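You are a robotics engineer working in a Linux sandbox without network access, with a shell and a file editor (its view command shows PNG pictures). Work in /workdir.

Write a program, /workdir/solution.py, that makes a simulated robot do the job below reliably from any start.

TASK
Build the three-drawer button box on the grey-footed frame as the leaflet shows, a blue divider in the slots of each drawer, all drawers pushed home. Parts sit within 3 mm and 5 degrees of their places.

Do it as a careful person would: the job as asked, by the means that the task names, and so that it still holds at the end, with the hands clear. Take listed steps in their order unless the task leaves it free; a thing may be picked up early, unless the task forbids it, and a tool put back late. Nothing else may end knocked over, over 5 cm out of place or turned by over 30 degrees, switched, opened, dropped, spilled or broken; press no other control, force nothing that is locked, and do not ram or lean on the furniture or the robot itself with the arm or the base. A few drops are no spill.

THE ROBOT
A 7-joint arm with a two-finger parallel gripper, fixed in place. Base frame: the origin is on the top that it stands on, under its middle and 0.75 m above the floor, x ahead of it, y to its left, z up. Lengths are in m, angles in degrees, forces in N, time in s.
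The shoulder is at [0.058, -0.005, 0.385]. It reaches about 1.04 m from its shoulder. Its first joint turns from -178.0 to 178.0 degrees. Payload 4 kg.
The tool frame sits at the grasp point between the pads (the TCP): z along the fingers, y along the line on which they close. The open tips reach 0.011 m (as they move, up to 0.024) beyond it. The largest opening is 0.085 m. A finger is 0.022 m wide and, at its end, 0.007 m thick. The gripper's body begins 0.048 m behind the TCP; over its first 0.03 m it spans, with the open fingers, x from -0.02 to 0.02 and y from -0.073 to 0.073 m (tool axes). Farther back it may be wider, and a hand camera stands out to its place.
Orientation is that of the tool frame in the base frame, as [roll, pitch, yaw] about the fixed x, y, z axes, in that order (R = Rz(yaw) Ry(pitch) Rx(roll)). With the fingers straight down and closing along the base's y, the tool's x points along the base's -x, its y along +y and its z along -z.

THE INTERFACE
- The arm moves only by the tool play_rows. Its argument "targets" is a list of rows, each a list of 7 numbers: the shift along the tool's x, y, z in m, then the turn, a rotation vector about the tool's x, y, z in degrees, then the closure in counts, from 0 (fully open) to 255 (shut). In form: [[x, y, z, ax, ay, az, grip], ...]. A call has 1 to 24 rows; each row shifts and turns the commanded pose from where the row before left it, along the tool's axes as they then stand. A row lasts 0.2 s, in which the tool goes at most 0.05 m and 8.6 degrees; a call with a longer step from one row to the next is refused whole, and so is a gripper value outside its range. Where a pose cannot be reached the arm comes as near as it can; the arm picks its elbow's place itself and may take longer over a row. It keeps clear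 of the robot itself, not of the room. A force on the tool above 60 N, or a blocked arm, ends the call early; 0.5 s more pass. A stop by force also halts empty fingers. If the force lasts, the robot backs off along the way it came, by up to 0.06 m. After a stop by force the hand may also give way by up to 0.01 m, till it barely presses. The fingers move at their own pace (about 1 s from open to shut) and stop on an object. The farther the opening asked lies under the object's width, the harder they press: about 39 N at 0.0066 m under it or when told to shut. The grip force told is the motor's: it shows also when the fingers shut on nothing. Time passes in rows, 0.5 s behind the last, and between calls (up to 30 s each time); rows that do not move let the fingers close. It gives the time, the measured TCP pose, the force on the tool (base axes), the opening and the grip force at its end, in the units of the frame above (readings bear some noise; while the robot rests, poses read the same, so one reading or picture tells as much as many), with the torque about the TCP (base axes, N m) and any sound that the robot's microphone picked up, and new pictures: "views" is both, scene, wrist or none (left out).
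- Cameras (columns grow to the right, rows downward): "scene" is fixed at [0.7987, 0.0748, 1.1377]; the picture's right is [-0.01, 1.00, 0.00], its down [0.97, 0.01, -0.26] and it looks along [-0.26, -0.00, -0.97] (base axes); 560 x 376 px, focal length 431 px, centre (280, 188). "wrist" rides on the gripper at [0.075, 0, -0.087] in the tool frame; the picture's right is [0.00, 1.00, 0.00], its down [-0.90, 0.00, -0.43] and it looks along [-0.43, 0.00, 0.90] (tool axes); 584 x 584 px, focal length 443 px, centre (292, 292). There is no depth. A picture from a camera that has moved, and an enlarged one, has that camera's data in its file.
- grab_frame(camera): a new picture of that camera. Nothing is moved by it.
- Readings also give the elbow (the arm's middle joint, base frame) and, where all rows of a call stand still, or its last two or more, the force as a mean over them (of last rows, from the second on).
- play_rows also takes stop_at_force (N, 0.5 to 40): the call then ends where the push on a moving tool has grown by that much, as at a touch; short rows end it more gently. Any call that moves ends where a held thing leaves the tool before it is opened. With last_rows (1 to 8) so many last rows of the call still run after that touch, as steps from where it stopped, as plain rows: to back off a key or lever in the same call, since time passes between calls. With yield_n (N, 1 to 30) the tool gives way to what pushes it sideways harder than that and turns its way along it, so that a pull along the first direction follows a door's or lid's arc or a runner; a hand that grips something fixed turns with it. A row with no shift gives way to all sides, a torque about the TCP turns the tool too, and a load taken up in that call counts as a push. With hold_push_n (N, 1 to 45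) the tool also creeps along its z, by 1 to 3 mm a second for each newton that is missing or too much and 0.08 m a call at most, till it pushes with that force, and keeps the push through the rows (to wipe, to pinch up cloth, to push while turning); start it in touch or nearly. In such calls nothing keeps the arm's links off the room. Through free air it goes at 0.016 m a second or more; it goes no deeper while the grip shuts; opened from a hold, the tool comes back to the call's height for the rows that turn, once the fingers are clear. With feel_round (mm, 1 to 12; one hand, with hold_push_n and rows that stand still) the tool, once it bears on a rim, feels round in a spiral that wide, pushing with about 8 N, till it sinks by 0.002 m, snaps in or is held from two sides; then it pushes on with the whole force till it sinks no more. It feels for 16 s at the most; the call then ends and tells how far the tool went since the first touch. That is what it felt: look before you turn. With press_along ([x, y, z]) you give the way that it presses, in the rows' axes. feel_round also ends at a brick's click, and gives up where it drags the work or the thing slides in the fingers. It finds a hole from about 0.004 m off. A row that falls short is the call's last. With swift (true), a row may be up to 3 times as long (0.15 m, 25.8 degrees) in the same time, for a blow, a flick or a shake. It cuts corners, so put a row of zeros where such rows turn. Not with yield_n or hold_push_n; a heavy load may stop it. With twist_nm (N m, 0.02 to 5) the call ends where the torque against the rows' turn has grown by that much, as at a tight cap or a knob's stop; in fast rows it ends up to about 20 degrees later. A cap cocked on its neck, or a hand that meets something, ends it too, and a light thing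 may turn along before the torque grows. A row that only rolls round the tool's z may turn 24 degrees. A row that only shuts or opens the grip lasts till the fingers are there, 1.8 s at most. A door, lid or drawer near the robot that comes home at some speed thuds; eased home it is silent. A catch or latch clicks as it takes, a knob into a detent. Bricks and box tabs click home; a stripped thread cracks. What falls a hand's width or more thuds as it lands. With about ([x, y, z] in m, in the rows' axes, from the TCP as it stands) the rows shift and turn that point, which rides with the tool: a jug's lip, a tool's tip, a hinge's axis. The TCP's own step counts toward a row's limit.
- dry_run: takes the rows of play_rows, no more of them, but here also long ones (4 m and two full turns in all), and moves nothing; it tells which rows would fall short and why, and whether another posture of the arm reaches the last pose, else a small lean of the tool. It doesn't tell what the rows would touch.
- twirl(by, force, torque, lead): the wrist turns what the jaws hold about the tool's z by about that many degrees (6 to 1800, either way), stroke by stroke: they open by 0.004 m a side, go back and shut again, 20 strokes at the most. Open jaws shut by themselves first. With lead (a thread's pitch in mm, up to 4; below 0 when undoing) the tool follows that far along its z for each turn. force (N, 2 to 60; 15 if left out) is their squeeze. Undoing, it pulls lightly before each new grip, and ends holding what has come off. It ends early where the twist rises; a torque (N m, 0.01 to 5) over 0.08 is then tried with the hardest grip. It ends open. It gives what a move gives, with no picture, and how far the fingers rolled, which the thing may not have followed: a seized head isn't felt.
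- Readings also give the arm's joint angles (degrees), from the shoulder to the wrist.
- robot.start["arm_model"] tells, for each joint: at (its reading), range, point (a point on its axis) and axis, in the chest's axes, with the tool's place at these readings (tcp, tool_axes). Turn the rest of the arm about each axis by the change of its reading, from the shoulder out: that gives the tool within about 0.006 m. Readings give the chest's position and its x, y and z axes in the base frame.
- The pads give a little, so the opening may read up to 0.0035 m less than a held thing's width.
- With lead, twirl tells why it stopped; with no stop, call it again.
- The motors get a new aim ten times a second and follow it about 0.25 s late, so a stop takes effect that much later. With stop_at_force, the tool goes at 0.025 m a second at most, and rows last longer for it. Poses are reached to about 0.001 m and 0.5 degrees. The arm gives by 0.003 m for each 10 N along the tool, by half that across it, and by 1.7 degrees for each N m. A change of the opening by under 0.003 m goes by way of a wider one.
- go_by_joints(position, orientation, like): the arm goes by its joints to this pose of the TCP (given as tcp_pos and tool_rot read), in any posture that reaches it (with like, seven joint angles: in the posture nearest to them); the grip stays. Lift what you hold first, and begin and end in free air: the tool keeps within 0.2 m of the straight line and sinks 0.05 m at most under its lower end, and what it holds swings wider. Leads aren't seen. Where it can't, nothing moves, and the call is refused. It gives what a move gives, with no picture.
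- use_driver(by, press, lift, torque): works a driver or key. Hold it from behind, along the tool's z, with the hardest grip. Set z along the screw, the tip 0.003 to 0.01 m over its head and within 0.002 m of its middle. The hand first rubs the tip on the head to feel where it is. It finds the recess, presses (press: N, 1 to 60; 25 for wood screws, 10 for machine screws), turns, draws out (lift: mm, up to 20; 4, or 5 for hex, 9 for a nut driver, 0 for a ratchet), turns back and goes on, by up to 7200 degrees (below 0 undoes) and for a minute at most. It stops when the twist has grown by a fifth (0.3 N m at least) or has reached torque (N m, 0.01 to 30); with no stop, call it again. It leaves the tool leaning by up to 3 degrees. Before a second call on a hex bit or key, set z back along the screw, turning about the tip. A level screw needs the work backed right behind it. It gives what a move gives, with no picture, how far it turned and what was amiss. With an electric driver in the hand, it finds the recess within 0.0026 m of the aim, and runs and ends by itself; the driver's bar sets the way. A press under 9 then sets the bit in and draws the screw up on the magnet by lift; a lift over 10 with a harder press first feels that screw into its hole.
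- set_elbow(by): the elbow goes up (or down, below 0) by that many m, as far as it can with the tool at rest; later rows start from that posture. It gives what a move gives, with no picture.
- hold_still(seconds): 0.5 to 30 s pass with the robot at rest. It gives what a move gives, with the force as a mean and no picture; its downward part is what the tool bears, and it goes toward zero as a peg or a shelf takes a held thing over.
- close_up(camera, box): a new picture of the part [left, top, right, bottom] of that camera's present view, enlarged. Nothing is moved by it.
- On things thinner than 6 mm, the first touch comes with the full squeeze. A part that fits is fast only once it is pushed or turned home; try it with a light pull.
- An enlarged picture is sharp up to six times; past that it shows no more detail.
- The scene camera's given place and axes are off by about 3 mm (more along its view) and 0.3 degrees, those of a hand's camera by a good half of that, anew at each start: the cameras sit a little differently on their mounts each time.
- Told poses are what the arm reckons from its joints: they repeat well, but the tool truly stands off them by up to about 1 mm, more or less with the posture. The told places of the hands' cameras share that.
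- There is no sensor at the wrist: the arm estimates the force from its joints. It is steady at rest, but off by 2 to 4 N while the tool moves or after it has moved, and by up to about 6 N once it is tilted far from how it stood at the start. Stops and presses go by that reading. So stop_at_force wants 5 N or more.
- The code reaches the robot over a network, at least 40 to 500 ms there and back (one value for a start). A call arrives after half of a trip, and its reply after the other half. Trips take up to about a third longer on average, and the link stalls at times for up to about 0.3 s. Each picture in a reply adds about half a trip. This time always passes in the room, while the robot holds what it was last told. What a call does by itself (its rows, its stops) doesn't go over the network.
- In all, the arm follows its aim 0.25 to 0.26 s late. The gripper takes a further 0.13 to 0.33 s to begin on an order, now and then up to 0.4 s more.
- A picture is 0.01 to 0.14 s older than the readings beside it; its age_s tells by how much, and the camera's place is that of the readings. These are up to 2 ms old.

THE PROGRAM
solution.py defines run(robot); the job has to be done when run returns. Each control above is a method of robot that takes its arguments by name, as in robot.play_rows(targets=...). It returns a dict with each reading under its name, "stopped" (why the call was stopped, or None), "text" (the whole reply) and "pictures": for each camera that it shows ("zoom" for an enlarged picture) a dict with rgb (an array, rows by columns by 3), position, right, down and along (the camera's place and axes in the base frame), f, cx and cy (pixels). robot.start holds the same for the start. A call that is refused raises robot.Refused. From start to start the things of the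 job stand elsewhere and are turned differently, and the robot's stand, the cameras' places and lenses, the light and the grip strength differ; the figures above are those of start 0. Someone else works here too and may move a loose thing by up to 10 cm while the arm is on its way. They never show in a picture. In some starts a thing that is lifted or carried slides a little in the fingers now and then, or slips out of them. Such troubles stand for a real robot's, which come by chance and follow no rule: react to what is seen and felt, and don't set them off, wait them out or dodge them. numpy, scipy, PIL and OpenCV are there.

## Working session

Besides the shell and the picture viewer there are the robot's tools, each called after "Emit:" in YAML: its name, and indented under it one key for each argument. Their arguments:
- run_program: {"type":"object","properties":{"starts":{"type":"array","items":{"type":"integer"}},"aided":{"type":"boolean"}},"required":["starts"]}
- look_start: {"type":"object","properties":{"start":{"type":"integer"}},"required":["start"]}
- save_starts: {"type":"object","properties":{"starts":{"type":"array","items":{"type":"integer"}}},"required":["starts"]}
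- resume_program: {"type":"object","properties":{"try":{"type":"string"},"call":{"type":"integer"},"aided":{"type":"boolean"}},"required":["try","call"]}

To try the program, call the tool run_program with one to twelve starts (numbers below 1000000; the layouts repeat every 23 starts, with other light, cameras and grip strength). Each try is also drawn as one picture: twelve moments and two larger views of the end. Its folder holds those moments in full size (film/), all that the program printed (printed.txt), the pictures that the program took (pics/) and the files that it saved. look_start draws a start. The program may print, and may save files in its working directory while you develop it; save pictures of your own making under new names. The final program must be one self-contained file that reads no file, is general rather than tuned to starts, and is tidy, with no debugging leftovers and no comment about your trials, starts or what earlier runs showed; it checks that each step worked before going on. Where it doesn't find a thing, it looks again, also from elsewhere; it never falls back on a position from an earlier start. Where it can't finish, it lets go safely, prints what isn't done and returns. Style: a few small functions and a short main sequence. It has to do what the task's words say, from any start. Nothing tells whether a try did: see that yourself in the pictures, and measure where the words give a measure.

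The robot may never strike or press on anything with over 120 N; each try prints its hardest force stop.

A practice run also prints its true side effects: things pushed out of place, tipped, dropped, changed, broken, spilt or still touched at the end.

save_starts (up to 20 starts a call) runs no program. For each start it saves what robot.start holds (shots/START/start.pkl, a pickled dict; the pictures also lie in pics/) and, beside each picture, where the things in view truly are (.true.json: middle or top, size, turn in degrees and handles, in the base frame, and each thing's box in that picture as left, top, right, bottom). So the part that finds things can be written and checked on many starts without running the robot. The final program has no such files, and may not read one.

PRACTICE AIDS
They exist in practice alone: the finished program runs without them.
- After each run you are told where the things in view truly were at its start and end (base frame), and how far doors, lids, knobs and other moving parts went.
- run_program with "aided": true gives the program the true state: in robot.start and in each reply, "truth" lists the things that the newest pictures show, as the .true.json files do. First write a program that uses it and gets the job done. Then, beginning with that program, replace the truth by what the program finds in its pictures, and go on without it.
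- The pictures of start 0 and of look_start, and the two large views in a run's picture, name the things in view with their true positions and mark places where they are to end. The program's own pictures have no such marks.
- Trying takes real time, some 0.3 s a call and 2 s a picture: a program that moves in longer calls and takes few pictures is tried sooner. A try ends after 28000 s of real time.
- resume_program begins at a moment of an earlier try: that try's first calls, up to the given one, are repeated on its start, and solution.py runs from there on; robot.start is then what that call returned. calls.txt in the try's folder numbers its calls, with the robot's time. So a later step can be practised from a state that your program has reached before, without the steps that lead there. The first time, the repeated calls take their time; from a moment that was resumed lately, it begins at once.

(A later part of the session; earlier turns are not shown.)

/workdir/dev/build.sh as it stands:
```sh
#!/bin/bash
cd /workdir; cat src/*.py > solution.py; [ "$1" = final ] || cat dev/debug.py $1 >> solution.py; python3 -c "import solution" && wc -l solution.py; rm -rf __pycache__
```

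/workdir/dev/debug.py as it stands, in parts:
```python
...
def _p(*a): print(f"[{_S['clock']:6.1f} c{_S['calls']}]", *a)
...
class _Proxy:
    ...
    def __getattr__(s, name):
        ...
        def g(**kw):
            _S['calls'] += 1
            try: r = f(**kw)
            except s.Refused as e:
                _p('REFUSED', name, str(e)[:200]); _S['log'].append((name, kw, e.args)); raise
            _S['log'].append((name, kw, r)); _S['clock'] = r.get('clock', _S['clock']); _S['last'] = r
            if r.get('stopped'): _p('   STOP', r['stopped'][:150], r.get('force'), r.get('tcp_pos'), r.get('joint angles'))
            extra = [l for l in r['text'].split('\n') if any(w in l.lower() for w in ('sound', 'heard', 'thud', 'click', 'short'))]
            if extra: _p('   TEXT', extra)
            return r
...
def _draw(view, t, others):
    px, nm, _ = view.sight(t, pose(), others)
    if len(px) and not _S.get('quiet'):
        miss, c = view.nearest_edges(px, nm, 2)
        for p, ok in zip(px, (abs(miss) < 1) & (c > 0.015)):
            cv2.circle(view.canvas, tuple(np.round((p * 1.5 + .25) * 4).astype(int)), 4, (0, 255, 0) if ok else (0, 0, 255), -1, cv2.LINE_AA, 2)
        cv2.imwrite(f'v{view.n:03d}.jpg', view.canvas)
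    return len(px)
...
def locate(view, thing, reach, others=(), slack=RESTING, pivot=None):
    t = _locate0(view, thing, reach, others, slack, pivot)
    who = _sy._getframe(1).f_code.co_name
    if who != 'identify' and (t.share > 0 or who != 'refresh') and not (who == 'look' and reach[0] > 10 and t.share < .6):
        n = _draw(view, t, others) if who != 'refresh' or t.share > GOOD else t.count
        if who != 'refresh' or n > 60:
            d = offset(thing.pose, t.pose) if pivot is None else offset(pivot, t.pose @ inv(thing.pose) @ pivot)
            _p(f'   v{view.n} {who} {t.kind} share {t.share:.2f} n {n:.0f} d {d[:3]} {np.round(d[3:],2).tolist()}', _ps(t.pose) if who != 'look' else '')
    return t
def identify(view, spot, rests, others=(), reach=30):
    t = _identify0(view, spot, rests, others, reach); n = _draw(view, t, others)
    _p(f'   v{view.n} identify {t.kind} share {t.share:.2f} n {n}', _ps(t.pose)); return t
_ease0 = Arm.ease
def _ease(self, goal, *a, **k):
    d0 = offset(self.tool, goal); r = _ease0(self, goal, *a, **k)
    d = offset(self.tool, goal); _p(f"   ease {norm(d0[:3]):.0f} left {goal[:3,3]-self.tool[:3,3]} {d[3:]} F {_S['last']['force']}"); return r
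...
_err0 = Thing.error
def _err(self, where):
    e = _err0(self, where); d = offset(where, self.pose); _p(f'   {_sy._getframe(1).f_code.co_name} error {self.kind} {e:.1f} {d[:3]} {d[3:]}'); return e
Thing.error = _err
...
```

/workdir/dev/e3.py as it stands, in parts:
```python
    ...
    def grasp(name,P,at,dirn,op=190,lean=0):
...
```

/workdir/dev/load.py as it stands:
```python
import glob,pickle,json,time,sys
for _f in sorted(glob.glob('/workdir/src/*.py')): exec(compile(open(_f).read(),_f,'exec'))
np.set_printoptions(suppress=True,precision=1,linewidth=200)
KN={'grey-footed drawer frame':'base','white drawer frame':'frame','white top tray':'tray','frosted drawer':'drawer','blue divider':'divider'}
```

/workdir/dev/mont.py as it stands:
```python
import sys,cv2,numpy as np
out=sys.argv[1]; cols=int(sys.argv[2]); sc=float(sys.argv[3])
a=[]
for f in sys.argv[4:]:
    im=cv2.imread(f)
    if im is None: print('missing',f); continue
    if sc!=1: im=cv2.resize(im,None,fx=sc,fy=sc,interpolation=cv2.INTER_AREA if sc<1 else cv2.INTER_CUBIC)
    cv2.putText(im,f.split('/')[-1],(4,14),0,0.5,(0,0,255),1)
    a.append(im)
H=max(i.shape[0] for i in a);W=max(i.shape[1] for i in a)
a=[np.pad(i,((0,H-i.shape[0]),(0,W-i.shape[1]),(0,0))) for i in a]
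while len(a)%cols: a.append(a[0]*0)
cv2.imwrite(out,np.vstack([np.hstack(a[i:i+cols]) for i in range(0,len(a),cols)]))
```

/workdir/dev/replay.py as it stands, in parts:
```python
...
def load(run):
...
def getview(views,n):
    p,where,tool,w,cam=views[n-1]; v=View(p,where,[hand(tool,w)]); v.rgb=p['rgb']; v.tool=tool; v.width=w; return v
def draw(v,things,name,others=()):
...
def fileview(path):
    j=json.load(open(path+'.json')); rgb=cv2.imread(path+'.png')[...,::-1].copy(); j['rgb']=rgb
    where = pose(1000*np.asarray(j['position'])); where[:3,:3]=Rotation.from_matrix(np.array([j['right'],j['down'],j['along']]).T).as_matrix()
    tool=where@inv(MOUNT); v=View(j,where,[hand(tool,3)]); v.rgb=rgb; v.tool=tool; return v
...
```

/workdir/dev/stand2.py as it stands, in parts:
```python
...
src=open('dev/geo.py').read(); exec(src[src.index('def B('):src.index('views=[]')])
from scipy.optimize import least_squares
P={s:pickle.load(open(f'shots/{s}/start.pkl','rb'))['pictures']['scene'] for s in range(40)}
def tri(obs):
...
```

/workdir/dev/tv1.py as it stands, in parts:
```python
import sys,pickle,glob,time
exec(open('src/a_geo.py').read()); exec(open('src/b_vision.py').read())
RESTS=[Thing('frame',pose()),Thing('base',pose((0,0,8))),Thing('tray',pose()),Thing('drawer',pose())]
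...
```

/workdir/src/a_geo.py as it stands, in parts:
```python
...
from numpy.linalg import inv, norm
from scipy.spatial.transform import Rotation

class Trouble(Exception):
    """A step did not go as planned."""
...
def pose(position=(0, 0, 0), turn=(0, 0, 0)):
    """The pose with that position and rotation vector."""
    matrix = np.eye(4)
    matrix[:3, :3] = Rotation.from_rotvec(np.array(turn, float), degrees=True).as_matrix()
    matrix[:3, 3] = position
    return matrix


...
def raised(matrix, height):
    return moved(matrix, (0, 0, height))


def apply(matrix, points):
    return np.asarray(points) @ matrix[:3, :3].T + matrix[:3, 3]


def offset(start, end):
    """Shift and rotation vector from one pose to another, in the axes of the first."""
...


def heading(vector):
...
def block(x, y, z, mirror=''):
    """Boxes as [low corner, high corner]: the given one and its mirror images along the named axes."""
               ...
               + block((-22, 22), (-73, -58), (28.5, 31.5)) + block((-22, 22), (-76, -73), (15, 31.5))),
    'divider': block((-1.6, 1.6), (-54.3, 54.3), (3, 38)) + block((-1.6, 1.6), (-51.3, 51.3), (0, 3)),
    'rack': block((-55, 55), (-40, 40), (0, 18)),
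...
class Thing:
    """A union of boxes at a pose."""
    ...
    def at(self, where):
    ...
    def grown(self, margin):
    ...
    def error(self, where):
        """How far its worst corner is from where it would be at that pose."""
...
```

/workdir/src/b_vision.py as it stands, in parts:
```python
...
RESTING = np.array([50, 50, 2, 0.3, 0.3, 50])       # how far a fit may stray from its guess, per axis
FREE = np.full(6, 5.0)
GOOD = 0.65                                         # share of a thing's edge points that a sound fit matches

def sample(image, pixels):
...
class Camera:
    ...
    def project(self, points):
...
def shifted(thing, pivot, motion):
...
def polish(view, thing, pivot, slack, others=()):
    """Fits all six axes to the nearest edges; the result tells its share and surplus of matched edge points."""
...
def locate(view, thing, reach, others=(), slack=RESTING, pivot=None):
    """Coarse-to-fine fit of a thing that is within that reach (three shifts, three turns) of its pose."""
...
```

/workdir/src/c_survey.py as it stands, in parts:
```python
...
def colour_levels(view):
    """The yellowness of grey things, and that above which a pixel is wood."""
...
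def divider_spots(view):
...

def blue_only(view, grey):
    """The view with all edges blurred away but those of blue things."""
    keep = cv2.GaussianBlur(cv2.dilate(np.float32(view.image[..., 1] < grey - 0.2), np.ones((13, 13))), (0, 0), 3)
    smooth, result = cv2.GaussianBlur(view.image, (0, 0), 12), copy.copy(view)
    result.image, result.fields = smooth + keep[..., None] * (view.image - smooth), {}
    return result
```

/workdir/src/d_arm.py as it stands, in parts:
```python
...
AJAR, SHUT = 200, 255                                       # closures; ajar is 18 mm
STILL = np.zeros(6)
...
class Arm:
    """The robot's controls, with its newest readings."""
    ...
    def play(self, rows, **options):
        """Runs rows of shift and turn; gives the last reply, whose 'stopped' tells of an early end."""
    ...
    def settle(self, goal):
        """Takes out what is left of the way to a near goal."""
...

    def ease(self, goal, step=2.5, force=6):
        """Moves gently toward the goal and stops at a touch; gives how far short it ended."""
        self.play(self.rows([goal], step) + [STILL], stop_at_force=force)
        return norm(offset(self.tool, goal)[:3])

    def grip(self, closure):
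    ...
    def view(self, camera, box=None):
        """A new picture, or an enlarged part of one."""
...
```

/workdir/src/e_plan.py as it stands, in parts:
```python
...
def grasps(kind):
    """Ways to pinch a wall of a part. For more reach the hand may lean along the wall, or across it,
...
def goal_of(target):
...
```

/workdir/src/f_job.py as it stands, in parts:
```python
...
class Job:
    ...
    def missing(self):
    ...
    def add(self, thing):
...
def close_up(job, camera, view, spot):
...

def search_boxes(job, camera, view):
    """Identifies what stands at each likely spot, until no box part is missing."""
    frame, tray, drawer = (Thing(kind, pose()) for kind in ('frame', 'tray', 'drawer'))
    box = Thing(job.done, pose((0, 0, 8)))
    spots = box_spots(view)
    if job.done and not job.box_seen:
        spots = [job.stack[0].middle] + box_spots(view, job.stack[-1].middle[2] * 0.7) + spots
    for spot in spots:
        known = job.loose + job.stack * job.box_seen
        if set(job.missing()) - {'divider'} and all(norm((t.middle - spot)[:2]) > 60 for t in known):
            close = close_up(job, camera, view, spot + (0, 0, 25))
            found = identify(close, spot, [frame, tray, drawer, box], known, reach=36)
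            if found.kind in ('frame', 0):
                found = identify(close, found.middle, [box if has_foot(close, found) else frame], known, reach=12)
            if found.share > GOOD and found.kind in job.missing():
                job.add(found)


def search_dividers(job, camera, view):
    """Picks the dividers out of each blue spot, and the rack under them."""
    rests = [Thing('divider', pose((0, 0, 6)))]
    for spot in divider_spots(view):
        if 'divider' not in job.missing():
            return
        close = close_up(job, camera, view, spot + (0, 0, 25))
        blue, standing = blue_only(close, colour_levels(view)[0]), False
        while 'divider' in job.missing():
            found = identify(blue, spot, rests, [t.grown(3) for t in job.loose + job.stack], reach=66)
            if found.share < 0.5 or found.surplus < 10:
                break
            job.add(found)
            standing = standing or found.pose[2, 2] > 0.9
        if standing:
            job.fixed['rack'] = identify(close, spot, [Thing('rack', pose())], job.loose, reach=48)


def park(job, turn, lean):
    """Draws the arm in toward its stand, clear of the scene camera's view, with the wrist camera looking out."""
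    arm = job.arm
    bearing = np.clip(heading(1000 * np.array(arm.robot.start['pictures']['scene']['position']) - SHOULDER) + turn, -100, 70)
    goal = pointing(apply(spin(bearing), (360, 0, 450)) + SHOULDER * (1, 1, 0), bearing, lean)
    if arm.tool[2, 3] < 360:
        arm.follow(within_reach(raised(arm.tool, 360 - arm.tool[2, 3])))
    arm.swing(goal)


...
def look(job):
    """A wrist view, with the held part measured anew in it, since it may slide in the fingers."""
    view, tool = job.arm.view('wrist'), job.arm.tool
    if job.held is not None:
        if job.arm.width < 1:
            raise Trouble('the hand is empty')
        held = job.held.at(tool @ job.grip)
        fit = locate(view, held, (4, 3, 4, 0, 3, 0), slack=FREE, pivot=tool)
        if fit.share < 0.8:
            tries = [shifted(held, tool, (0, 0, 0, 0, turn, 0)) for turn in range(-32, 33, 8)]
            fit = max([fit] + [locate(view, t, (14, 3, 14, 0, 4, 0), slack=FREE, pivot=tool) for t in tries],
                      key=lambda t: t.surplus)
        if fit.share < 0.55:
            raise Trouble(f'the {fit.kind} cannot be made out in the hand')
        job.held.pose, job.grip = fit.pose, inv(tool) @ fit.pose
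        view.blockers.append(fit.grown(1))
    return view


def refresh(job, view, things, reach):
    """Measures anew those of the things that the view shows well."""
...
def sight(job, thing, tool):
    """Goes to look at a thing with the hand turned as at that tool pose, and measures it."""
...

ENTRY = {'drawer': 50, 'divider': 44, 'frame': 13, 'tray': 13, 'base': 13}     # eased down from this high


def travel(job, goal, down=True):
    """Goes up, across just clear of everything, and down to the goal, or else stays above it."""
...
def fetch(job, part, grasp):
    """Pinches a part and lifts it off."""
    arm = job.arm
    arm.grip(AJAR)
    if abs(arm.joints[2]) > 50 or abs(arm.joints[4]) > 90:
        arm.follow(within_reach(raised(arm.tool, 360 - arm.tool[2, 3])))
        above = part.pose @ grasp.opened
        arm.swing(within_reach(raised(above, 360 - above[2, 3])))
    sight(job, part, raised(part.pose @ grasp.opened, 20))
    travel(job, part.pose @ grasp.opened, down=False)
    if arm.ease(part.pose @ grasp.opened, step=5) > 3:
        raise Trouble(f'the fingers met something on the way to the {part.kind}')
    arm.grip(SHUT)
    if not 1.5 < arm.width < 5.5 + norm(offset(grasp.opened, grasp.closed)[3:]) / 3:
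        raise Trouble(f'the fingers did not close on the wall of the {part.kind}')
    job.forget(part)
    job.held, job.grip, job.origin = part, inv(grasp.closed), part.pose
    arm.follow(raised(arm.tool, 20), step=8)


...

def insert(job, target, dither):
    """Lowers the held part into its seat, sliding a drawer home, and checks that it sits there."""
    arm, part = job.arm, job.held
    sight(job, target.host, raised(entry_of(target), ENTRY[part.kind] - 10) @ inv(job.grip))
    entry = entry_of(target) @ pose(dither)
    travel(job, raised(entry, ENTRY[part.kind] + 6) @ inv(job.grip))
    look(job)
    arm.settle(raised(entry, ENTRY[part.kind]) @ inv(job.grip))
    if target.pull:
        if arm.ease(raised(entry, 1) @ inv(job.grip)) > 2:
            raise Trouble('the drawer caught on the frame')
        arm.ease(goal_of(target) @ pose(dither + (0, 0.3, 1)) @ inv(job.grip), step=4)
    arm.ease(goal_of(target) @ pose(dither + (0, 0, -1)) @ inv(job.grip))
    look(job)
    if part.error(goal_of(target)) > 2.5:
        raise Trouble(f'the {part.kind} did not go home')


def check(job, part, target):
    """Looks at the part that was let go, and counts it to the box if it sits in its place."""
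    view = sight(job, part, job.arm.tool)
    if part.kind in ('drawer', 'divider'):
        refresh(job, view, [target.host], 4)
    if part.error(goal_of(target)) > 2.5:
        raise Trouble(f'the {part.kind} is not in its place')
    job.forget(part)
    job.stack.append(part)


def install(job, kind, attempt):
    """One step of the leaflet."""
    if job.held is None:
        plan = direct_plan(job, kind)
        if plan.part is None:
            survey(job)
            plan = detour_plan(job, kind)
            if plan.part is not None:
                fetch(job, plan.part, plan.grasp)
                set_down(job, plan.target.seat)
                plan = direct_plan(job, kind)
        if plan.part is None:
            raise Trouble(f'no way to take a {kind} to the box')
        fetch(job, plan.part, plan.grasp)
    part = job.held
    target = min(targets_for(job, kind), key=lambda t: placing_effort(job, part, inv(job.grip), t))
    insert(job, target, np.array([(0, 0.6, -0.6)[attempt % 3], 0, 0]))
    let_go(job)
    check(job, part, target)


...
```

View /tmp/m2.png

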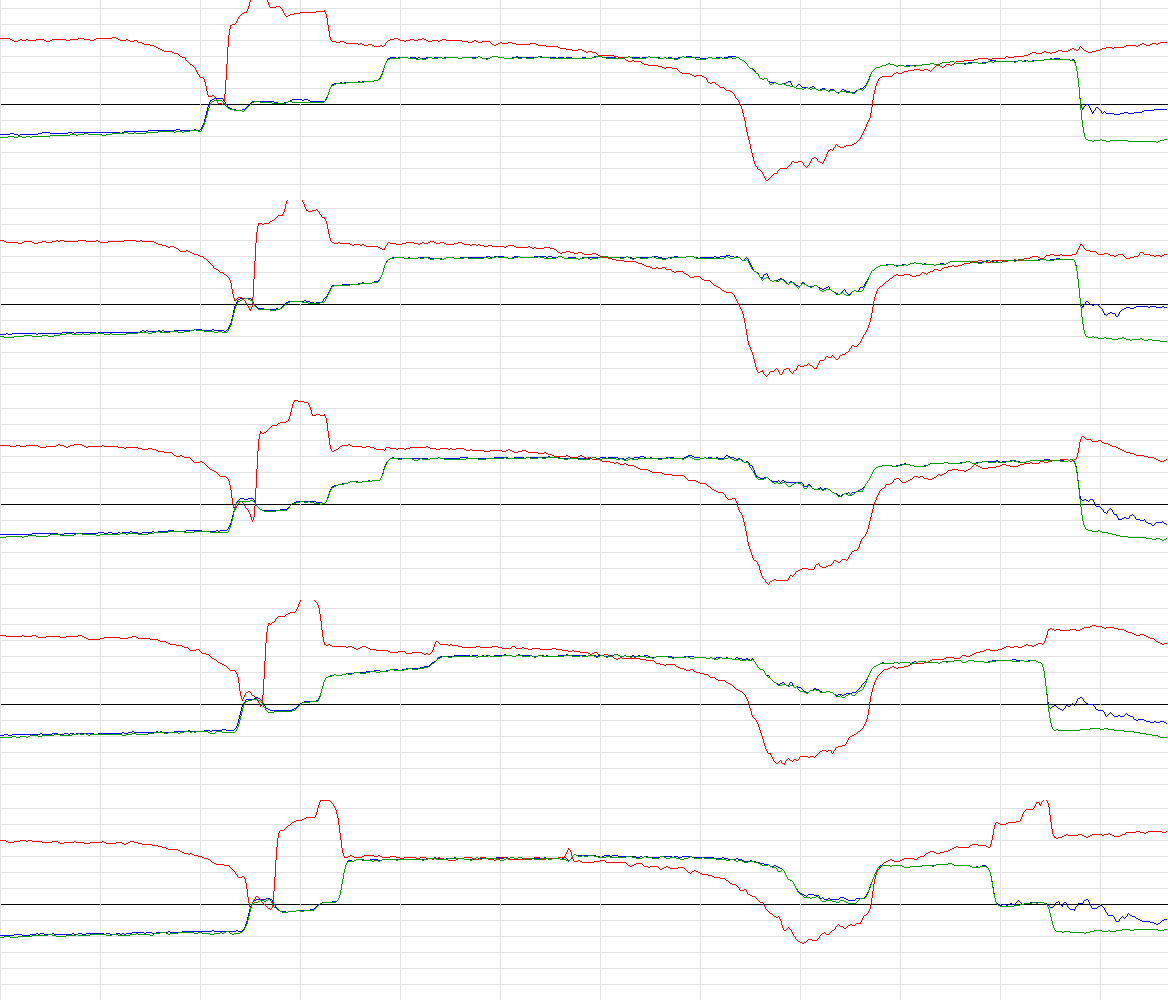

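```bash
cd /workdir && python3 - <<'E'
p='src/a_geo.py'; s=open(p).read()
s=s.replace("from scipy.spatial.transform import Rotation","from scipy.optimize import least_squares\nfrom scipy.spatial.transform import Rotation")
open(p,'w').write(s)

p='src/b_vision.py'; s=open(p).read()
s=s.replace("FREE = np.full(6, 5.0)\n","SLIDING = np.array([5, 5, 5, 1, 5, 0.5])             # the same for a part in the fingers, in the tool's axes\nFIRM = np.array([0.001, 5, 0.001, 1, 0.001, 0.5])\n")
open(p,'w').write(s)

p='src/c_survey.py'; s=open(p).read()
a=s.index('def blue_only(')
s=s[:a]+'''def blue_only(view, grey, known):
    """The view with all edges blurred away but those of blue things that aren't known yet."""
    blue = np.float32(view.image[..., 1] < grey - 0.2)
    for thing in known:
        corners = [c for box in thing.grown(2).boxes for c in itertools.product(*box.T)]
        cv2.fillConvexPoly(blue, cv2.convexHull(view.project(apply(thing.pose, corners)).astype(np.int32)), 0)
    keep = cv2.GaussianBlur(cv2.dilate(blue, np.ones((13, 13))), (0, 0), 3)
    smooth, result = cv2.GaussianBlur(view.image, (0, 0), 12), copy.copy(view)
    result.image, result.fields = smooth + keep[..., None] * (view.image - smooth), {}
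    return result


# ---------------------------------------------------------------- measuring the part in the hand

def strip_marks(view, tool):
    """A held divider shows edge-on as a blue strip. Gives the rows of its ends and of its crease, NaN where unseen."""
    columns = np.arange(-24, 25) + int(view.centre[0])
    weight = np.clip(colour_levels(view)[0] - view.image[:, columns, 1] - 0.13, 0, 0.1)
    rows, line = np.arange(len(weight)), weight @ columns / (weight.sum(1) + 1e-9)
    slope = norm(np.gradient(sample(view.image, np.c_[line, rows][None])[0], axis=0), axis=1)
    front, back = view.project(apply(tool, [(11, 0, 20), (-11, 0, -12)]))[:, 1].astype(int)
    bare = rows[weight.sum(1) < 0.1]
    top, bottom = bare[bare < front].max(initial=-1), bare[bare > back].min(initial=len(rows))
    inner = rows[top + 7:front]
    crease = inner[slope[inner].argmax()] if slope[inner].max(initial=0) > 0.025 else np.nan
    return np.array([top + 0.5 if 0 <= top < front - 1 else np.nan,
                     bottom - 0.5 if back + 1 < bottom < len(rows) else np.nan, crease])


def slid_divider(view, held, tool):
    """The least slide in the fingers that accounts for the divider's marks."""
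    marks = strip_marks(view, tool)

    def slid(slide):
        return shifted(held, tool, (slide[0], 0, slide[1], 0, slide[2], 0))

    def misfit(slide):
        rows = view.project(apply(slid(slide).pose, list(itertools.product((0,), (-54.3, 54.3), (38, 3)))))[:, 1]
        return np.r_[np.nan_to_num([rows.min(), rows.max(), rows[::2].min()] - marks), slide / 8]

    return polish(view, slid(least_squares(misfit, np.zeros(3)).x), tool, FIRM)


def slid_box(view, held, tool):
    fit = locate(view, held, (4, 3, 4, 0, 3, 0), slack=SLIDING, pivot=tool)
    tries = [shifted(held, tool, (0, 0, 0, 0, turn, 0)) for turn in range(-32, 33, 8)] * (fit.share < 0.75)
    return max([fit] + [locate(view, t, (14, 3, 14, 0, 4, 0), slack=SLIDING, pivot=tool) for t in tries],
               key=lambda t: t.surplus)


def in_hand(view, held, tool):
    """Where the held part is; a change too small to be told from noise doesn't count as a slide."""
    firm = locate(view, held, (0, 4, 0, 0, 0, 0), slack=FIRM, pivot=tool)
    slid = (slid_divider if held.kind == 'divider' else slid_box)(view, firm, tool)
    return slid if slid.error(firm.pose) > 1.5 and (held.kind == 'divider' or slid.surplus > firm.surplus) else firm
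'''
open(p,'w').write(s)
E
cat > /tmp/t.py <<'E'
exec(open('/workdir/dev/replay.py').read())
np.set_printoptions(precision=2)
start,log,views=load('010_start0')
G=inv(grasps('divider')[0].closed); print(G)
vs=[getview(views,n) for n in (40,41,42,43,45,48,51,54)]+[fileview(f'runs/011_start0/pics/{n}_wrist') for n in (113,123,134)]
for k,v in enumerate(vs):
    h=Thing('divider',v.tool@G)
    firm = locate(v, h, (0, 4, 0, 0, 0, 0), slack=FIRM, pivot=v.tool)
    s=slid_divider(v,firm,v.tool)
    print(strip_marks(v,v.tool), offset(v.tool,firm.pose@inv(h.pose)@v.tool), round(firm.share,2), offset(v.tool,s.pose@inv(h.pose)@v.tool), round(s.share,2), round(s.error(firm.pose),1))
    draw(v,[s],f'/tmp/o{k}.jpg')
G=inv(grasps('drawer')[0].closed)
for n in (33,34,35,36,37):
  for g in grasps('drawer')[:8]:
    v=getview(views,n); h=Thing('drawer',v.tool@inv(g.closed))
    firm = locate(v, h, (0, 4, 0, 0, 0, 0), slack=FIRM, pivot=v.tool)
    if firm.share<.6: continue
    s=slid_box(v,firm,v.tool)
    print(n,offset(v.tool,firm.pose@inv(h.pose)@v.tool), round(firm.share,2), round(firm.surplus), offset(v.tool,s.pose@inv(h.pose)@v.tool), round(s.share,2), round(s.surplus), round(s.error(firm.pose),1))
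    draw(v,[firm],f'/tmp/d{n}.jpg')
E
python3 /tmp/t.py && python3 dev/mont.py /tmp/m.png 2 0.9 /tmp/d33.jpg /tmp/d34.jpg /tmp/o0.jpg /tmp/o10.jpg
```

```text
[[ 0.  1.  0.  0.]
 [ 1. -0.  0. -0.]
 [ 0. -0. -1. 41.]
 [ 0.  0.  0.  1.]]
[164.5 539.5 192. ] [ 0.    1.73 -0.   -0.18 -0.   -0.17] 0.55 [-0.29  1.72  1.96 -0.23 -0.4  -0.18] 0.57 2.4
[164.5 539.5 191. ] [ 0.    1.75  0.    0.03 -0.   -0.19] 0.58 [-0.17  1.74  2.17 -0.   -0.69 -0.19] 0.59 2.9
[164.5 539.5 192. ] [ 0.01  1.75  0.    0.01 -0.   -0.19] 0.63 [-0.29  1.74  1.96 -0.01 -0.4  -0.19] 0.64 2.4
[163.5 539.5 192. ] [ 0.    1.66 -0.01 -0.23 -0.   -0.1 ] 0.58 [-0.13  1.66  1.49 -0.28 -0.04 -0.12] 0.57 1.5
[164.5 539.5 192. ] [ 0.01  1.75 -0.   -0.01 -0.   -0.2 ] 0.61 [-0.29  1.75  1.96  0.   -0.4  -0.2 ] 0.62 2.4
[163.5 534.5 190. ] [ 0.    1.73 -0.01 -0.26 -0.   -0.19] 0.57 [-0.27  1.72  3.69 -0.37 -0.46 -0.21] 0.66 4.1
[164.5 534.5 189. ] [ 0.01  1.77  0.    0.01 -0.   -0.2 ] 0.58 [-0.31  1.74  4.37 -0.07 -1.13 -0.2 ] 0.66 5.5
[160.5 521.5 184. ] [ 0.01  1.8   0.    0.03 -0.   -0.22] 0.52 [-0.02  1.8   8.33 -0.14 -0.74 -0.3 ] 0.7 9.0
[163.5 537.5 190. ] [ 0.    1.74 -0.   -0.16  0.   -0.18] 0.58 [-0.04  1.72  2.61 -0.22 -0.55 -0.19] 0.66 3.1
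[160.5 523.5 217. ] [ 0.01  1.77 -0.   -0.05 -0.   -0.15] 0.61 [-2.77  1.74  0.49 -0.09  8.23 -0.15] 0.57 8.5
[170.5 496.5 286. ] [ 0.01  2.02  0.01  0.17 -0.   -0.42] 0.57 [-7.73  2.04 -1.17  0.01 22.34 -0.42] 0.64 24.5Traceback (most recent call last):
  File "/tmp/t.py", line 18, in <module>
    s=slid_box(v,firm,v.tool)
  File "/workdir/src/c_survey.py", line 123, in slid_box
    tries = [shifted(held, tool, (0, 0, 0, 0, turn, 0)) for turn in range(-32, 33, 8)] * (fit.share < 0.75)
            ~~~~~~~~~~~~~~~~~~~~~~~~~~~~~~~~~~~~~~~~~~~~~~~~~~~~~~~~~~~~~~~~~~~~~~~~~~~^~~~~~~~~~~~~~~~~~~~
TypeError: can't multiply sequence by non-int of type 'numpy.bool'
```

```bash
cd /workdir && python3 - <<'E'
p='src/c_survey.py'; s=open(p).read()
s=s.replace('''    tries = [shifted(held, tool, (0, 0, 0, 0, turn, 0)) for turn in range(-32, 33, 8)] * (fit.share < 0.75)
''','''    tries = [shifted(held, tool, (0, 0, 0, 0, turn, 0)) for turn in range(-32, 33, 8) if fit.share < 0.75]
''')
open(p,'w').write(s)
E
python3 /tmp/t.py | tail -n +16 && python3 dev/mont.py /tmp/m3.png 2 0.9 /tmp/d33.jpg /tmp/d34.jpg /tmp/o0.jpg /tmp/o10.jpg
```

```text
33 [ 0.01  1.8  -0.01 -0.36  0.   -0.28] 0.77 34 [ 0.48  1.79 -0.24 -0.32 -0.58 -0.26] 0.78 39 0.8
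33 [ 0.01  1.91 -0.   -0.08 -0.   -0.2 ] 0.61 21 [12.42  1.83 -9.32 -0.02 13.32 -0.25] 0.64 26 26.9
34 [ 0.01  1.76 -0.01 -0.38  0.   -0.29] 0.77 32 [-0.41  1.83  0.57 -0.16  0.54 -0.32] 0.7 37 0.9
34 [ 0.    1.86 -0.01 -0.16 -0.   -0.07] 0.64 23 [-6.62  1.85 -8.87 -0.21 16.26 -0.06] 0.76 39 17.0
35 [ 0.    1.7  -0.01 -0.19  0.   -0.14] 0.78 51 [ 0.27  1.75 -0.12 -0.21 -0.27 -0.17] 0.83 57 0.4
36 [ 0.    1.67 -0.01 -0.24 -0.   -0.13] 0.73 40 [ 0.21  1.73  0.03 -0.14 -0.25 -0.12] 0.72 44 0.5
37 [ 0.    1.73 -0.   -0.15  0.   -0.09] 0.82 62 [ 0.29  1.73 -0.45 -0.19 -0.36 -0.1 ] 0.87 65 0.6
```

View /tmp/m3.png

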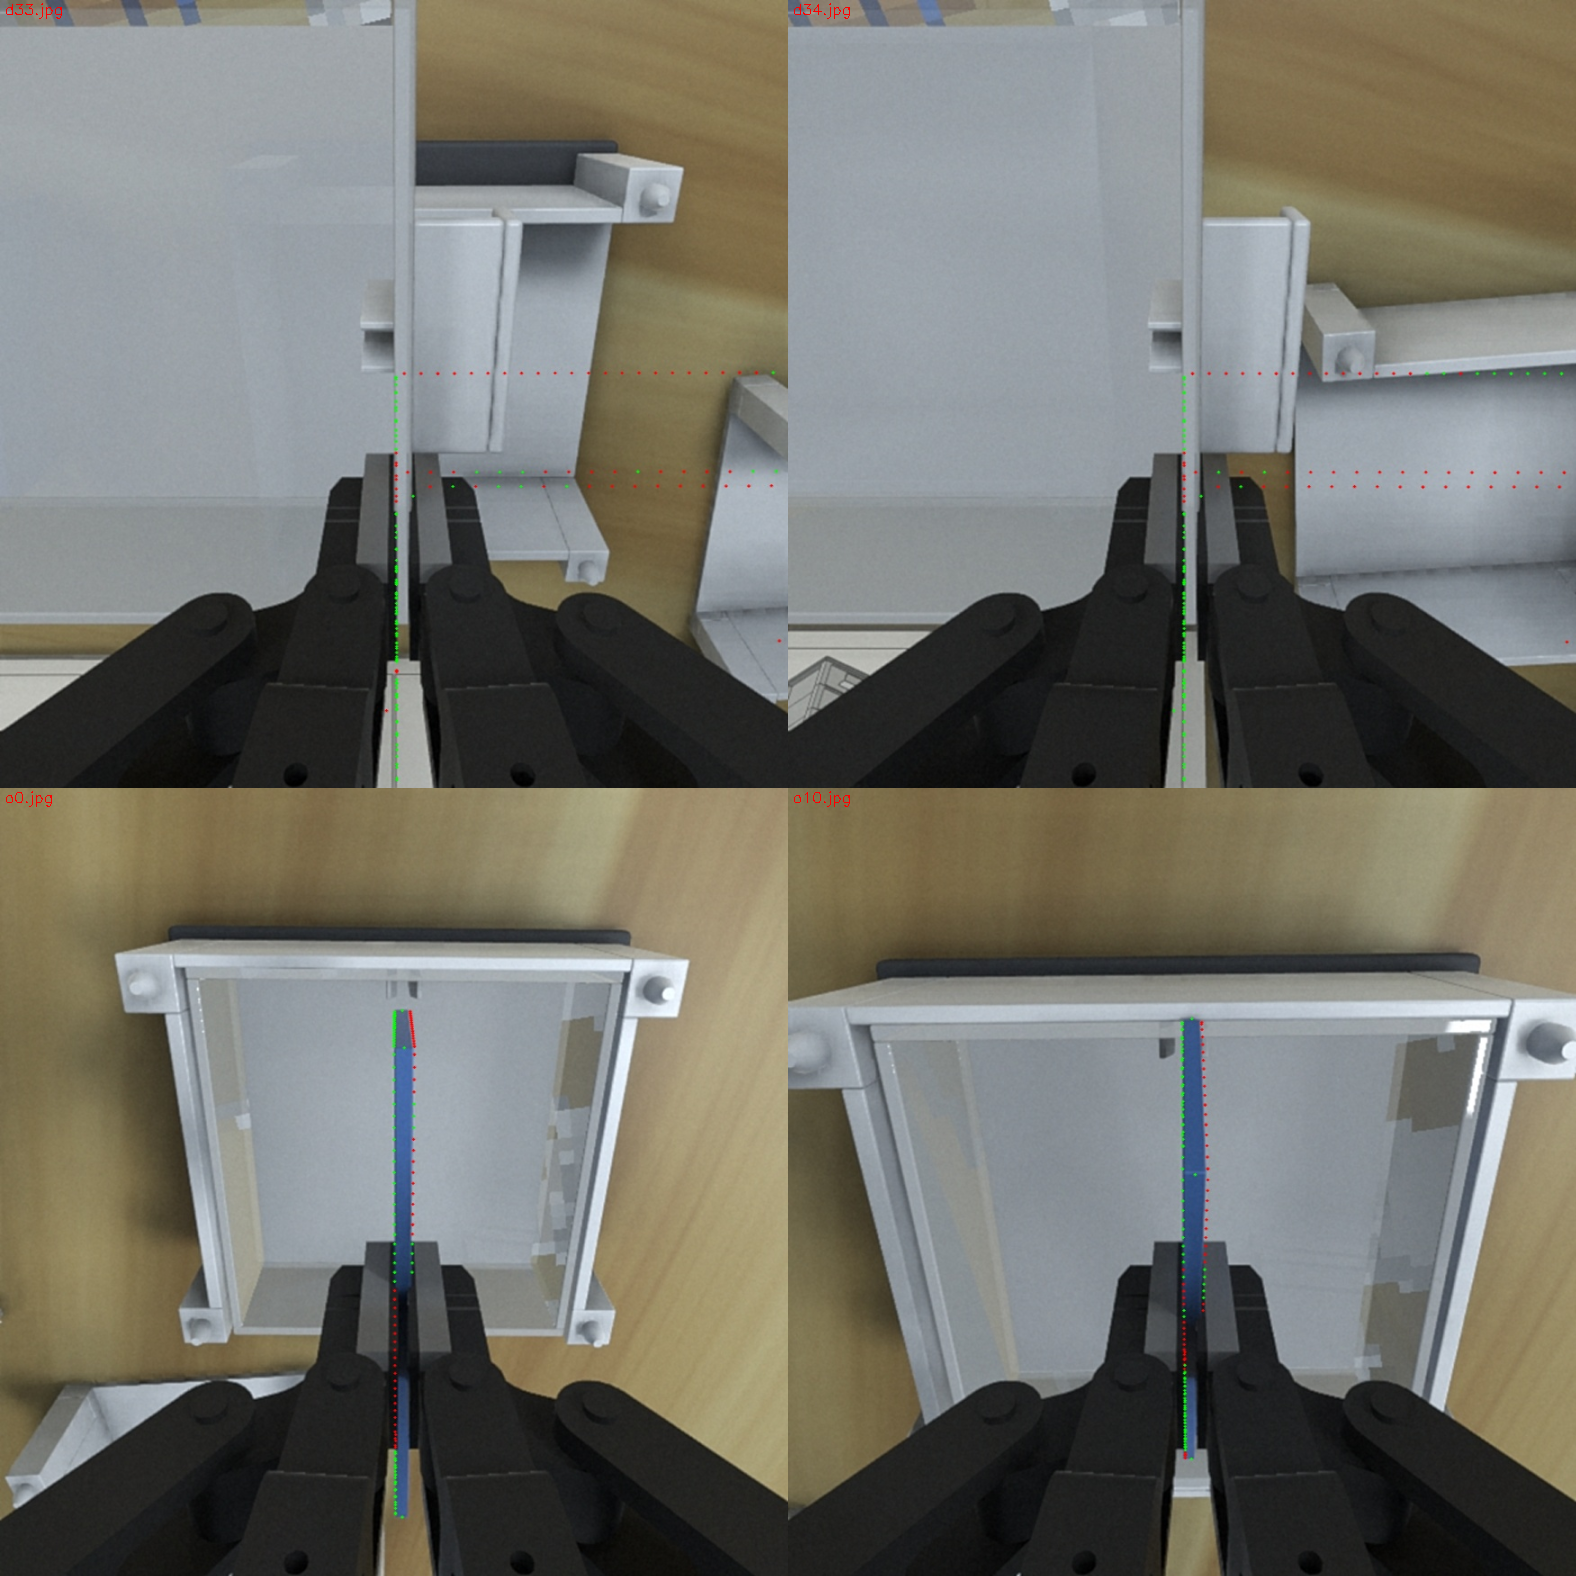

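```bash
cd /workdir && python3 - <<'E'
p='src/a_geo.py'; s=open(p).read()
s=s.replace("block((-1.6, 1.6), (-54.3, 54.3), (3, 38)) + block((-1.6, 1.6), (-51.3, 51.3), (0, 3))","block((-1.5, 1.5), (-54.3, 54.3), (3, 38)) + block((-1.5, 1.5), (-51.3, 51.3), (0, 3))")
open(p,'w').write(s)

p='src/b_vision.py'; s=open(p).read()
s=s.replace("""SLIDING = np.array([5, 5, 5, 1, 5, 0.5])             # the same for a part in the fingers, in the tool's axes
FIRM = np.array([0.001, 5, 0.001, 1, 0.001, 0.5])
""","""SLIDING = np.array([5, 1e-3, 5, 1e-3, 5, 1e-3])     # the same for a part that slides between the pads,
FIRM = np.array([1e-3, 5, 1e-3, 1, 1e-3, 0.5])      # and for one that doesn't, in the tool's axes
""")
open(p,'w').write(s)

p='src/c_survey.py'; s=open(p).read()
a=s.index("    return polish(view, slid(least_squares")
s=s[:a]+'''    return slid(least_squares(misfit, np.zeros(3)).x)


def slid_box(view, held, tool):
    """The best match of a held box part; the pinched wall is left out, as it looks the same after any slide."""
    wall = [Thing('wall', tool, block((-200, 200), (-5, 5), (-20, 200)))]
    fits = [polish(view, held, tool, SLIDING, wall), locate(view, held, (5, 0, 6, 0, 4, 0), wall, SLIDING, tool)]
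    if max(fit.share for fit in fits) < 0.75:
        fits += [locate(view, shifted(held, tool, (0, 0, 4, 0, turn, 0)), (12, 0, 12, 0, 4, 0), wall, SLIDING, tool)
                 for turn in range(-32, 33, 8)]
    return max(fits, key=lambda fit: fit.surplus - fit.error(held.pose) / 2)


def in_hand(view, held, tool):
    """Where the held part is; a change too small to be told from noise doesn't count as a slide."""
    firm = locate(view, held, (0, 4, 0, 0, 0, 0), slack=FIRM, pivot=tool)
    slid = (slid_divider if held.kind == 'divider' else slid_box)(view, firm, tool)
    return polish(view, slid, tool, FIRM) if slid.error(firm.pose) > 1.3 else firm
'''
open(p,'w').write(s)

p='src/d_arm.py'; s=open(p).read()
s=s.replace('''    def ease(self, goal, step=2.5, force=6):
        """Moves gently toward the goal and stops at a touch; gives how far short it ended."""
        self.play(self.rows([goal], step) + [STILL], stop_at_force=force)
        return norm(offset(self.tool, goal)[:3])
''','''    def ease(self, *poses, step=2.5, force=8):
        """Moves gently through the poses and stops at a touch; gives how far short it ended."""
        self.play(self.rows(poses, step) + [STILL], stop_at_force=force)
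        return norm(offset(self.tool, poses[-1])[:3])
''')
open(p,'w').write(s)

p='src/f_job.py'; s=open(p).read()
s=s.replace('''            if found.share > GOOD and found.kind in job.missing():
                job.add(found)
''','''            if found.share > GOOD and found.kind in job.missing():
                job.add(levelled(found, 8 * (found.kind == job.done)))
''')
a=s.index("def search_dividers"); b=s.index("def park")
s=s[:a]+'''def search_dividers(job, camera, view):
    """Picks the dividers out of each blue spot; three of them tell where their rack is."""
    for spot in divider_spots(view):
        if 'divider' not in job.missing():
            return
        close = close_up(job, camera, view, spot + (0, 0, 25))
        while 'divider' in job.missing():
            known = [t for t in job.loose + job.stack if t.kind == 'divider']
            found = identify(blue_only(close, colour_levels(view)[0], known), spot, [Thing('divider', pose((0, 0, 6)))],
                             job.loose + job.stack, reach=66)
            if found.share < 0.6 or found.surplus < 10:
                break
            job.add(levelled(found, 6))
            if len(known) == 2 and not job.done:
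                job.fixed['rack'] = Thing('rack', pose(np.mean([t.pose[:3, 3] for t in known + [found]], 0) * (1, 1, 0),
                                                       (0, 0, heading(found.pose[:3, 0]))))


'''+s[b:]
s=s.replace('''def search_boxes(''','''def levelled(thing, height):
    return thing.at(pose((*thing.pose[:2, 3], height), (0, 0, heading(thing.pose[:3, 0]))))


def search_boxes(''')
a=s.index("        held = job.held.at(tool @ job.grip)"); b=s.index("        job.held.pose, job.grip = fit.pose")
s=s[:a]+'''        fit = in_hand(view, job.held.at(tool @ job.grip), tool)
        if fit.share < 0.45:
            raise Trouble(f'the {fit.kind} cannot be made out in the hand')
'''+s[b:]
s=s.replace('''    arm.grip(SHUT)
    if not 1.5''','''    job.grip = grasp.opened @ inv(grasp.closed) @ inv(part.pose) @ arm.tool
    arm.grip(SHUT)
    if not 1.5''') if False else s
s=s.replace('''    arm.grip(SHUT)
    if not 1.5''','''    miss = offset(part.pose @ grasp.opened, arm.tool) * (1, 0, 1, 0, 1, 0)
    arm.grip(SHUT)
    if not 1.5''').replace("part, inv(grasp.closed), part.pose","part, inv(grasp.closed @ pose(miss[:3], miss[3:])), part.pose")
a=s.index("def insert("); b=s.index("def check(")
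s=s[:a]+'''def way_in(kind, target):
    """Offsets from the seat, in the axes of the host, through which a part goes home."""
    if kind == 'drawer':
        return [pose((0, -target.pull, 50)), pose((0, -target.pull, 1)), pose((0, 0.3, 1)), pose((0, 0.3, -1))]
    if kind == 'divider':                       # back end first, against the back wall
        return [pose((0, -3, 46), (-5, 0, 0)), pose((0, -3, 37), (-5, 0, 0)), pose((0, 0.7, 37), (-5, 0, 0)),
                pose((0, 1, 32)), pose((0, 0.7, -1))]
    return [pose((0, 0, 13)), pose((0, 0, -1))]


def insert(job, target, dither):
    """Lowers the held part into its seat, sliding a drawer home, and checks that it sits there."""
    arm, part, way = job.arm, job.held, way_in(job.held.kind, target)

    def tool_at(step):
        return target.host.pose @ pose(dither) @ step @ target.seat @ inv(job.grip)

    sight(job, target.host, raised(tool_at(way[0]), -10))
    travel(job, raised(tool_at(way[0]), 4))
    refresh(job, look(job), [target.host], 3)
    arm.settle(tool_at(way[0]))
    arm.ease(*map(tool_at, way[1:]))
    look(job)
    if part.error(goal_of(target)) > 2.5:
        raise Trouble(f'the {part.kind} did not go home')


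'''+s[b:]
s=s.replace("ENTRY = {'drawer': 50, 'divider': 44, 'frame': 13, 'tray': 13, 'base': 13}     # eased down from this high\n\n\n","")
s=s.replace("np.array([(0, 0.6, -0.6)[attempt % 3], 0, 0])","((0, 0, 0.7, -0.7, 0)[attempt], 0, 0)")
open(p,'w').write(s)

p='dev/debug.py'; s=open(p).read()
s=s.replace("if who != 'identify' and (t.share > 0 or who != 'refresh') and not (who == 'look' and reach[0] > 10 and t.share < .6):","if who not in ('identify', 'slid_box', 'in_hand', '<listcomp>') and (t.share > 0 or who != 'refresh'):")
s=s.replace("_ease0 = Arm.ease","""_in_hand0 = in_hand
def in_hand(view, held, tool):
    t = _in_hand0(view, held, tool); n = _draw(view, t, ()); d = offset(tool, t.pose @ inv(held.pose) @ tool)
    _p(f'   v{view.n} in_hand {t.kind} share {t.share:.2f} n {n} d {d[:3]} {np.round(d[3:],2).tolist()}', 'SLID' if abs(d[[0,2,4]]).max() > .2 else '', strip_marks(view, tool) if t.kind == 'divider' else ''); return t
_ease0 = Arm.ease""")
s=s.replace("""def _ease(self, goal, *a, **k):
    d0 = offset(self.tool, goal); r = _ease0(self, goal, *a, **k)""","""def _ease(self, *a, **k):
    goal = a[-1]; d0 = offset(self.tool, goal); r = _ease0(self, *a, **k)""")
s=s.replace("""    e = _err0(self, where); d = offset(where, self.pose); _p(f'   {_sy._getframe(1).f_code.co_name} error {self.kind} {e:.1f} {d[:3]} {d[3:]}'); return e""",
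"""    e = _err0(self, where); d = offset(where, self.pose); who = _sy._getframe(1).f_code.co_name
    if who not in ('<lambda>', 'in_hand'): _p(f'   {who} error {self.kind} {e:.1f} {d[:3]} {d[3:]}')
    return e""")
s=s.replace("r['stopped'][:150]","r['stopped'][:60]")
open(p,'w').write(s)
E
cat > /tmp/t.py <<'E'
exec(open('/workdir/dev/replay.py').read())
np.set_printoptions(precision=2)
start,log,views=load('010_start0')
g=[g for g in grasps('drawer')[:8] if locate(getview(views,35), Thing('drawer',getview(views,35).tool@inv(g.closed)), (0, 4, 0, 0, 0, 0), slack=FIRM, pivot=getview(views,35).tool).share>.75][0]
rng=np.random.default_rng(0)
for n in (33,34,35,36,37):
  v=getview(views,n); h=Thing('drawer',v.tool@inv(g.closed))
  for s in [(0,0,0),(0,-4,0),(2,-2,3),(0,-8,-10),(3,0,20)]:
    t0=time.time(); f=in_hand(v,shifted(h,v.tool,(s[0],0,s[1],0,s[2],0)),v.tool)
    print(n,s,offset(v.tool,f.pose@inv(h.pose)@v.tool), round(f.share,2), round(time.time()-t0,2))
draw(v,[f],'/tmp/d.jpg')
E
python3 /tmp/t.py; dev/build.sh
```

```text
33 (0, 0, 0) [ 0.01  1.8  -0.01 -0.36  0.   -0.28] 0.77 0.34
33 (0, -4, 0) [ 0.24  1.89  0.25 -0.1  -0.11 -0.38] 0.75 0.24
33 (2, -2, 3) [ 0.5   1.61 -0.25 -0.15 -0.87 -0.  ] 0.8 0.06
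33 (0, -8, -10) [ 6.32  1.85 -0.82 -0.13 -6.66 -0.2 ] 0.74 0.05
33 (3, 0, 20) [-0.12  1.54 -0.02 -0.17 -0.24  0.06] 0.78 0.23
34 (0, 0, 0) [ 0.01  1.76 -0.01 -0.38  0.   -0.29] 0.77 0.12
34 (0, -4, 0) [-0.34  1.79  0.53 -0.12  0.33 -0.16] 0.69 0.28
34 (2, -2, 3) [-0.26  1.76  0.41 -0.1   0.18 -0.13] 0.71 0.24
34 (0, -8, -10) [-0.15  1.69  0.17 -0.16 -0.03 -0.08] 0.79 0.22
34 (3, 0, 20) [-0.2   1.71  0.28 -0.12  0.04 -0.09] 0.78 0.24
35 (0, 0, 0) [ 0.    1.7  -0.01 -0.19  0.   -0.14] 0.78 0.34
35 (0, -4, 0) [ 6.89  1.88 -4.28 -0.06 -7.3  -0.29] 0.73 0.23
35 (2, -2, 3) [ 0.43  1.65 -0.26 -0.15 -0.63 -0.03] 0.81 0.25
35 (0, -8, -10) [ 7.14  1.77 -4.55 -0.07 -7.79 -0.13] 0.73 0.06
35 (3, 0, 20) [ 0.56  1.58 -0.43 -0.18 -0.83  0.03] 0.78 0.21
36 (0, 0, 0) [ 0.    1.67 -0.01 -0.24 -0.   -0.13] 0.73 0.34
36 (0, -4, 0) [ 0.2   1.8  -0.34 -0.59 -0.06 -0.32] 0.66 0.2
36 (2, -2, 3) [-0.48  1.83  0.79 -0.17 -0.43 -0.19] 0.73 0.24
36 (0, -8, -10) [ 6.58  1.82 -4.48 -0.12 -7.19 -0.19] 0.69 0.22
36 (3, 0, 20) [-2.71  1.71  4.08 -0.13  3.68 -0.07] 0.64 0.24
37 (0, 0, 0) [ 0.    1.73 -0.   -0.15  0.   -0.09] 0.82 0.12
37 (0, -4, 0) [-0.27  1.84 -0.6  -0.21  0.46 -0.28] 0.73 0.26
37 (2, -2, 3) [-0.44  1.69 -0.64 -0.23  0.42 -0.08] 0.8 0.21
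37 (0, -8, -10) [ 6.47  1.8  -4.37 -0.11 -7.14 -0.09] 0.72 0.21
37 (3, 0, 20) [-0.14  1.47 -0.31 -0.23 -0.12  0.13] 0.79 0.26
1116 solution.py
```

```bash
cd /workdir && cat > /tmp/t2.py <<'E'
exec(open('/tmp/t.py').read().split('rng=')[0])
for n in (35,37):
  v=getview(views,n); h=Thing('drawer',v.tool@inv(g.closed))
  f=locate(v, h, (0, 4, 0, 0, 0, 0), slack=FIRM, pivot=v.tool)
  wall = [Thing('wall', v.tool, block((-200, 200), (-5, 5), (-20, 200)))]
  for s in [(0,0,0),(6.9,-4.3,-7.3)]:
    q=polish(v,shifted(f,v.tool,(s[0],0,s[1],0,s[2],0)),v.tool,SLIDING,wall); print(n,s,q.share,q.surplus,q.count)
    draw(v,[q],f'/tmp/d{n}_{int(s[0])}.jpg',wall)
E
python3 /tmp/t2.py && python3 dev/mont.py /tmp/m4.png 2 0.9 /tmp/d35_0.jpg /tmp/d35_6.jpg /tmp/d37_0.jpg /tmp/d37_6.jpg
```

```text
35 (0, 0, 0) 0.6666666666666666 6.7209625 72
35 (6.9, -4.3, -7.3) 0.7301587301587301 7.0442696 63
37 (0, 0, 0) 0.7638888888888888 9.913515 72
37 (6.9, -4.3, -7.3) 0.7076923076923077 5.5742292 65
```

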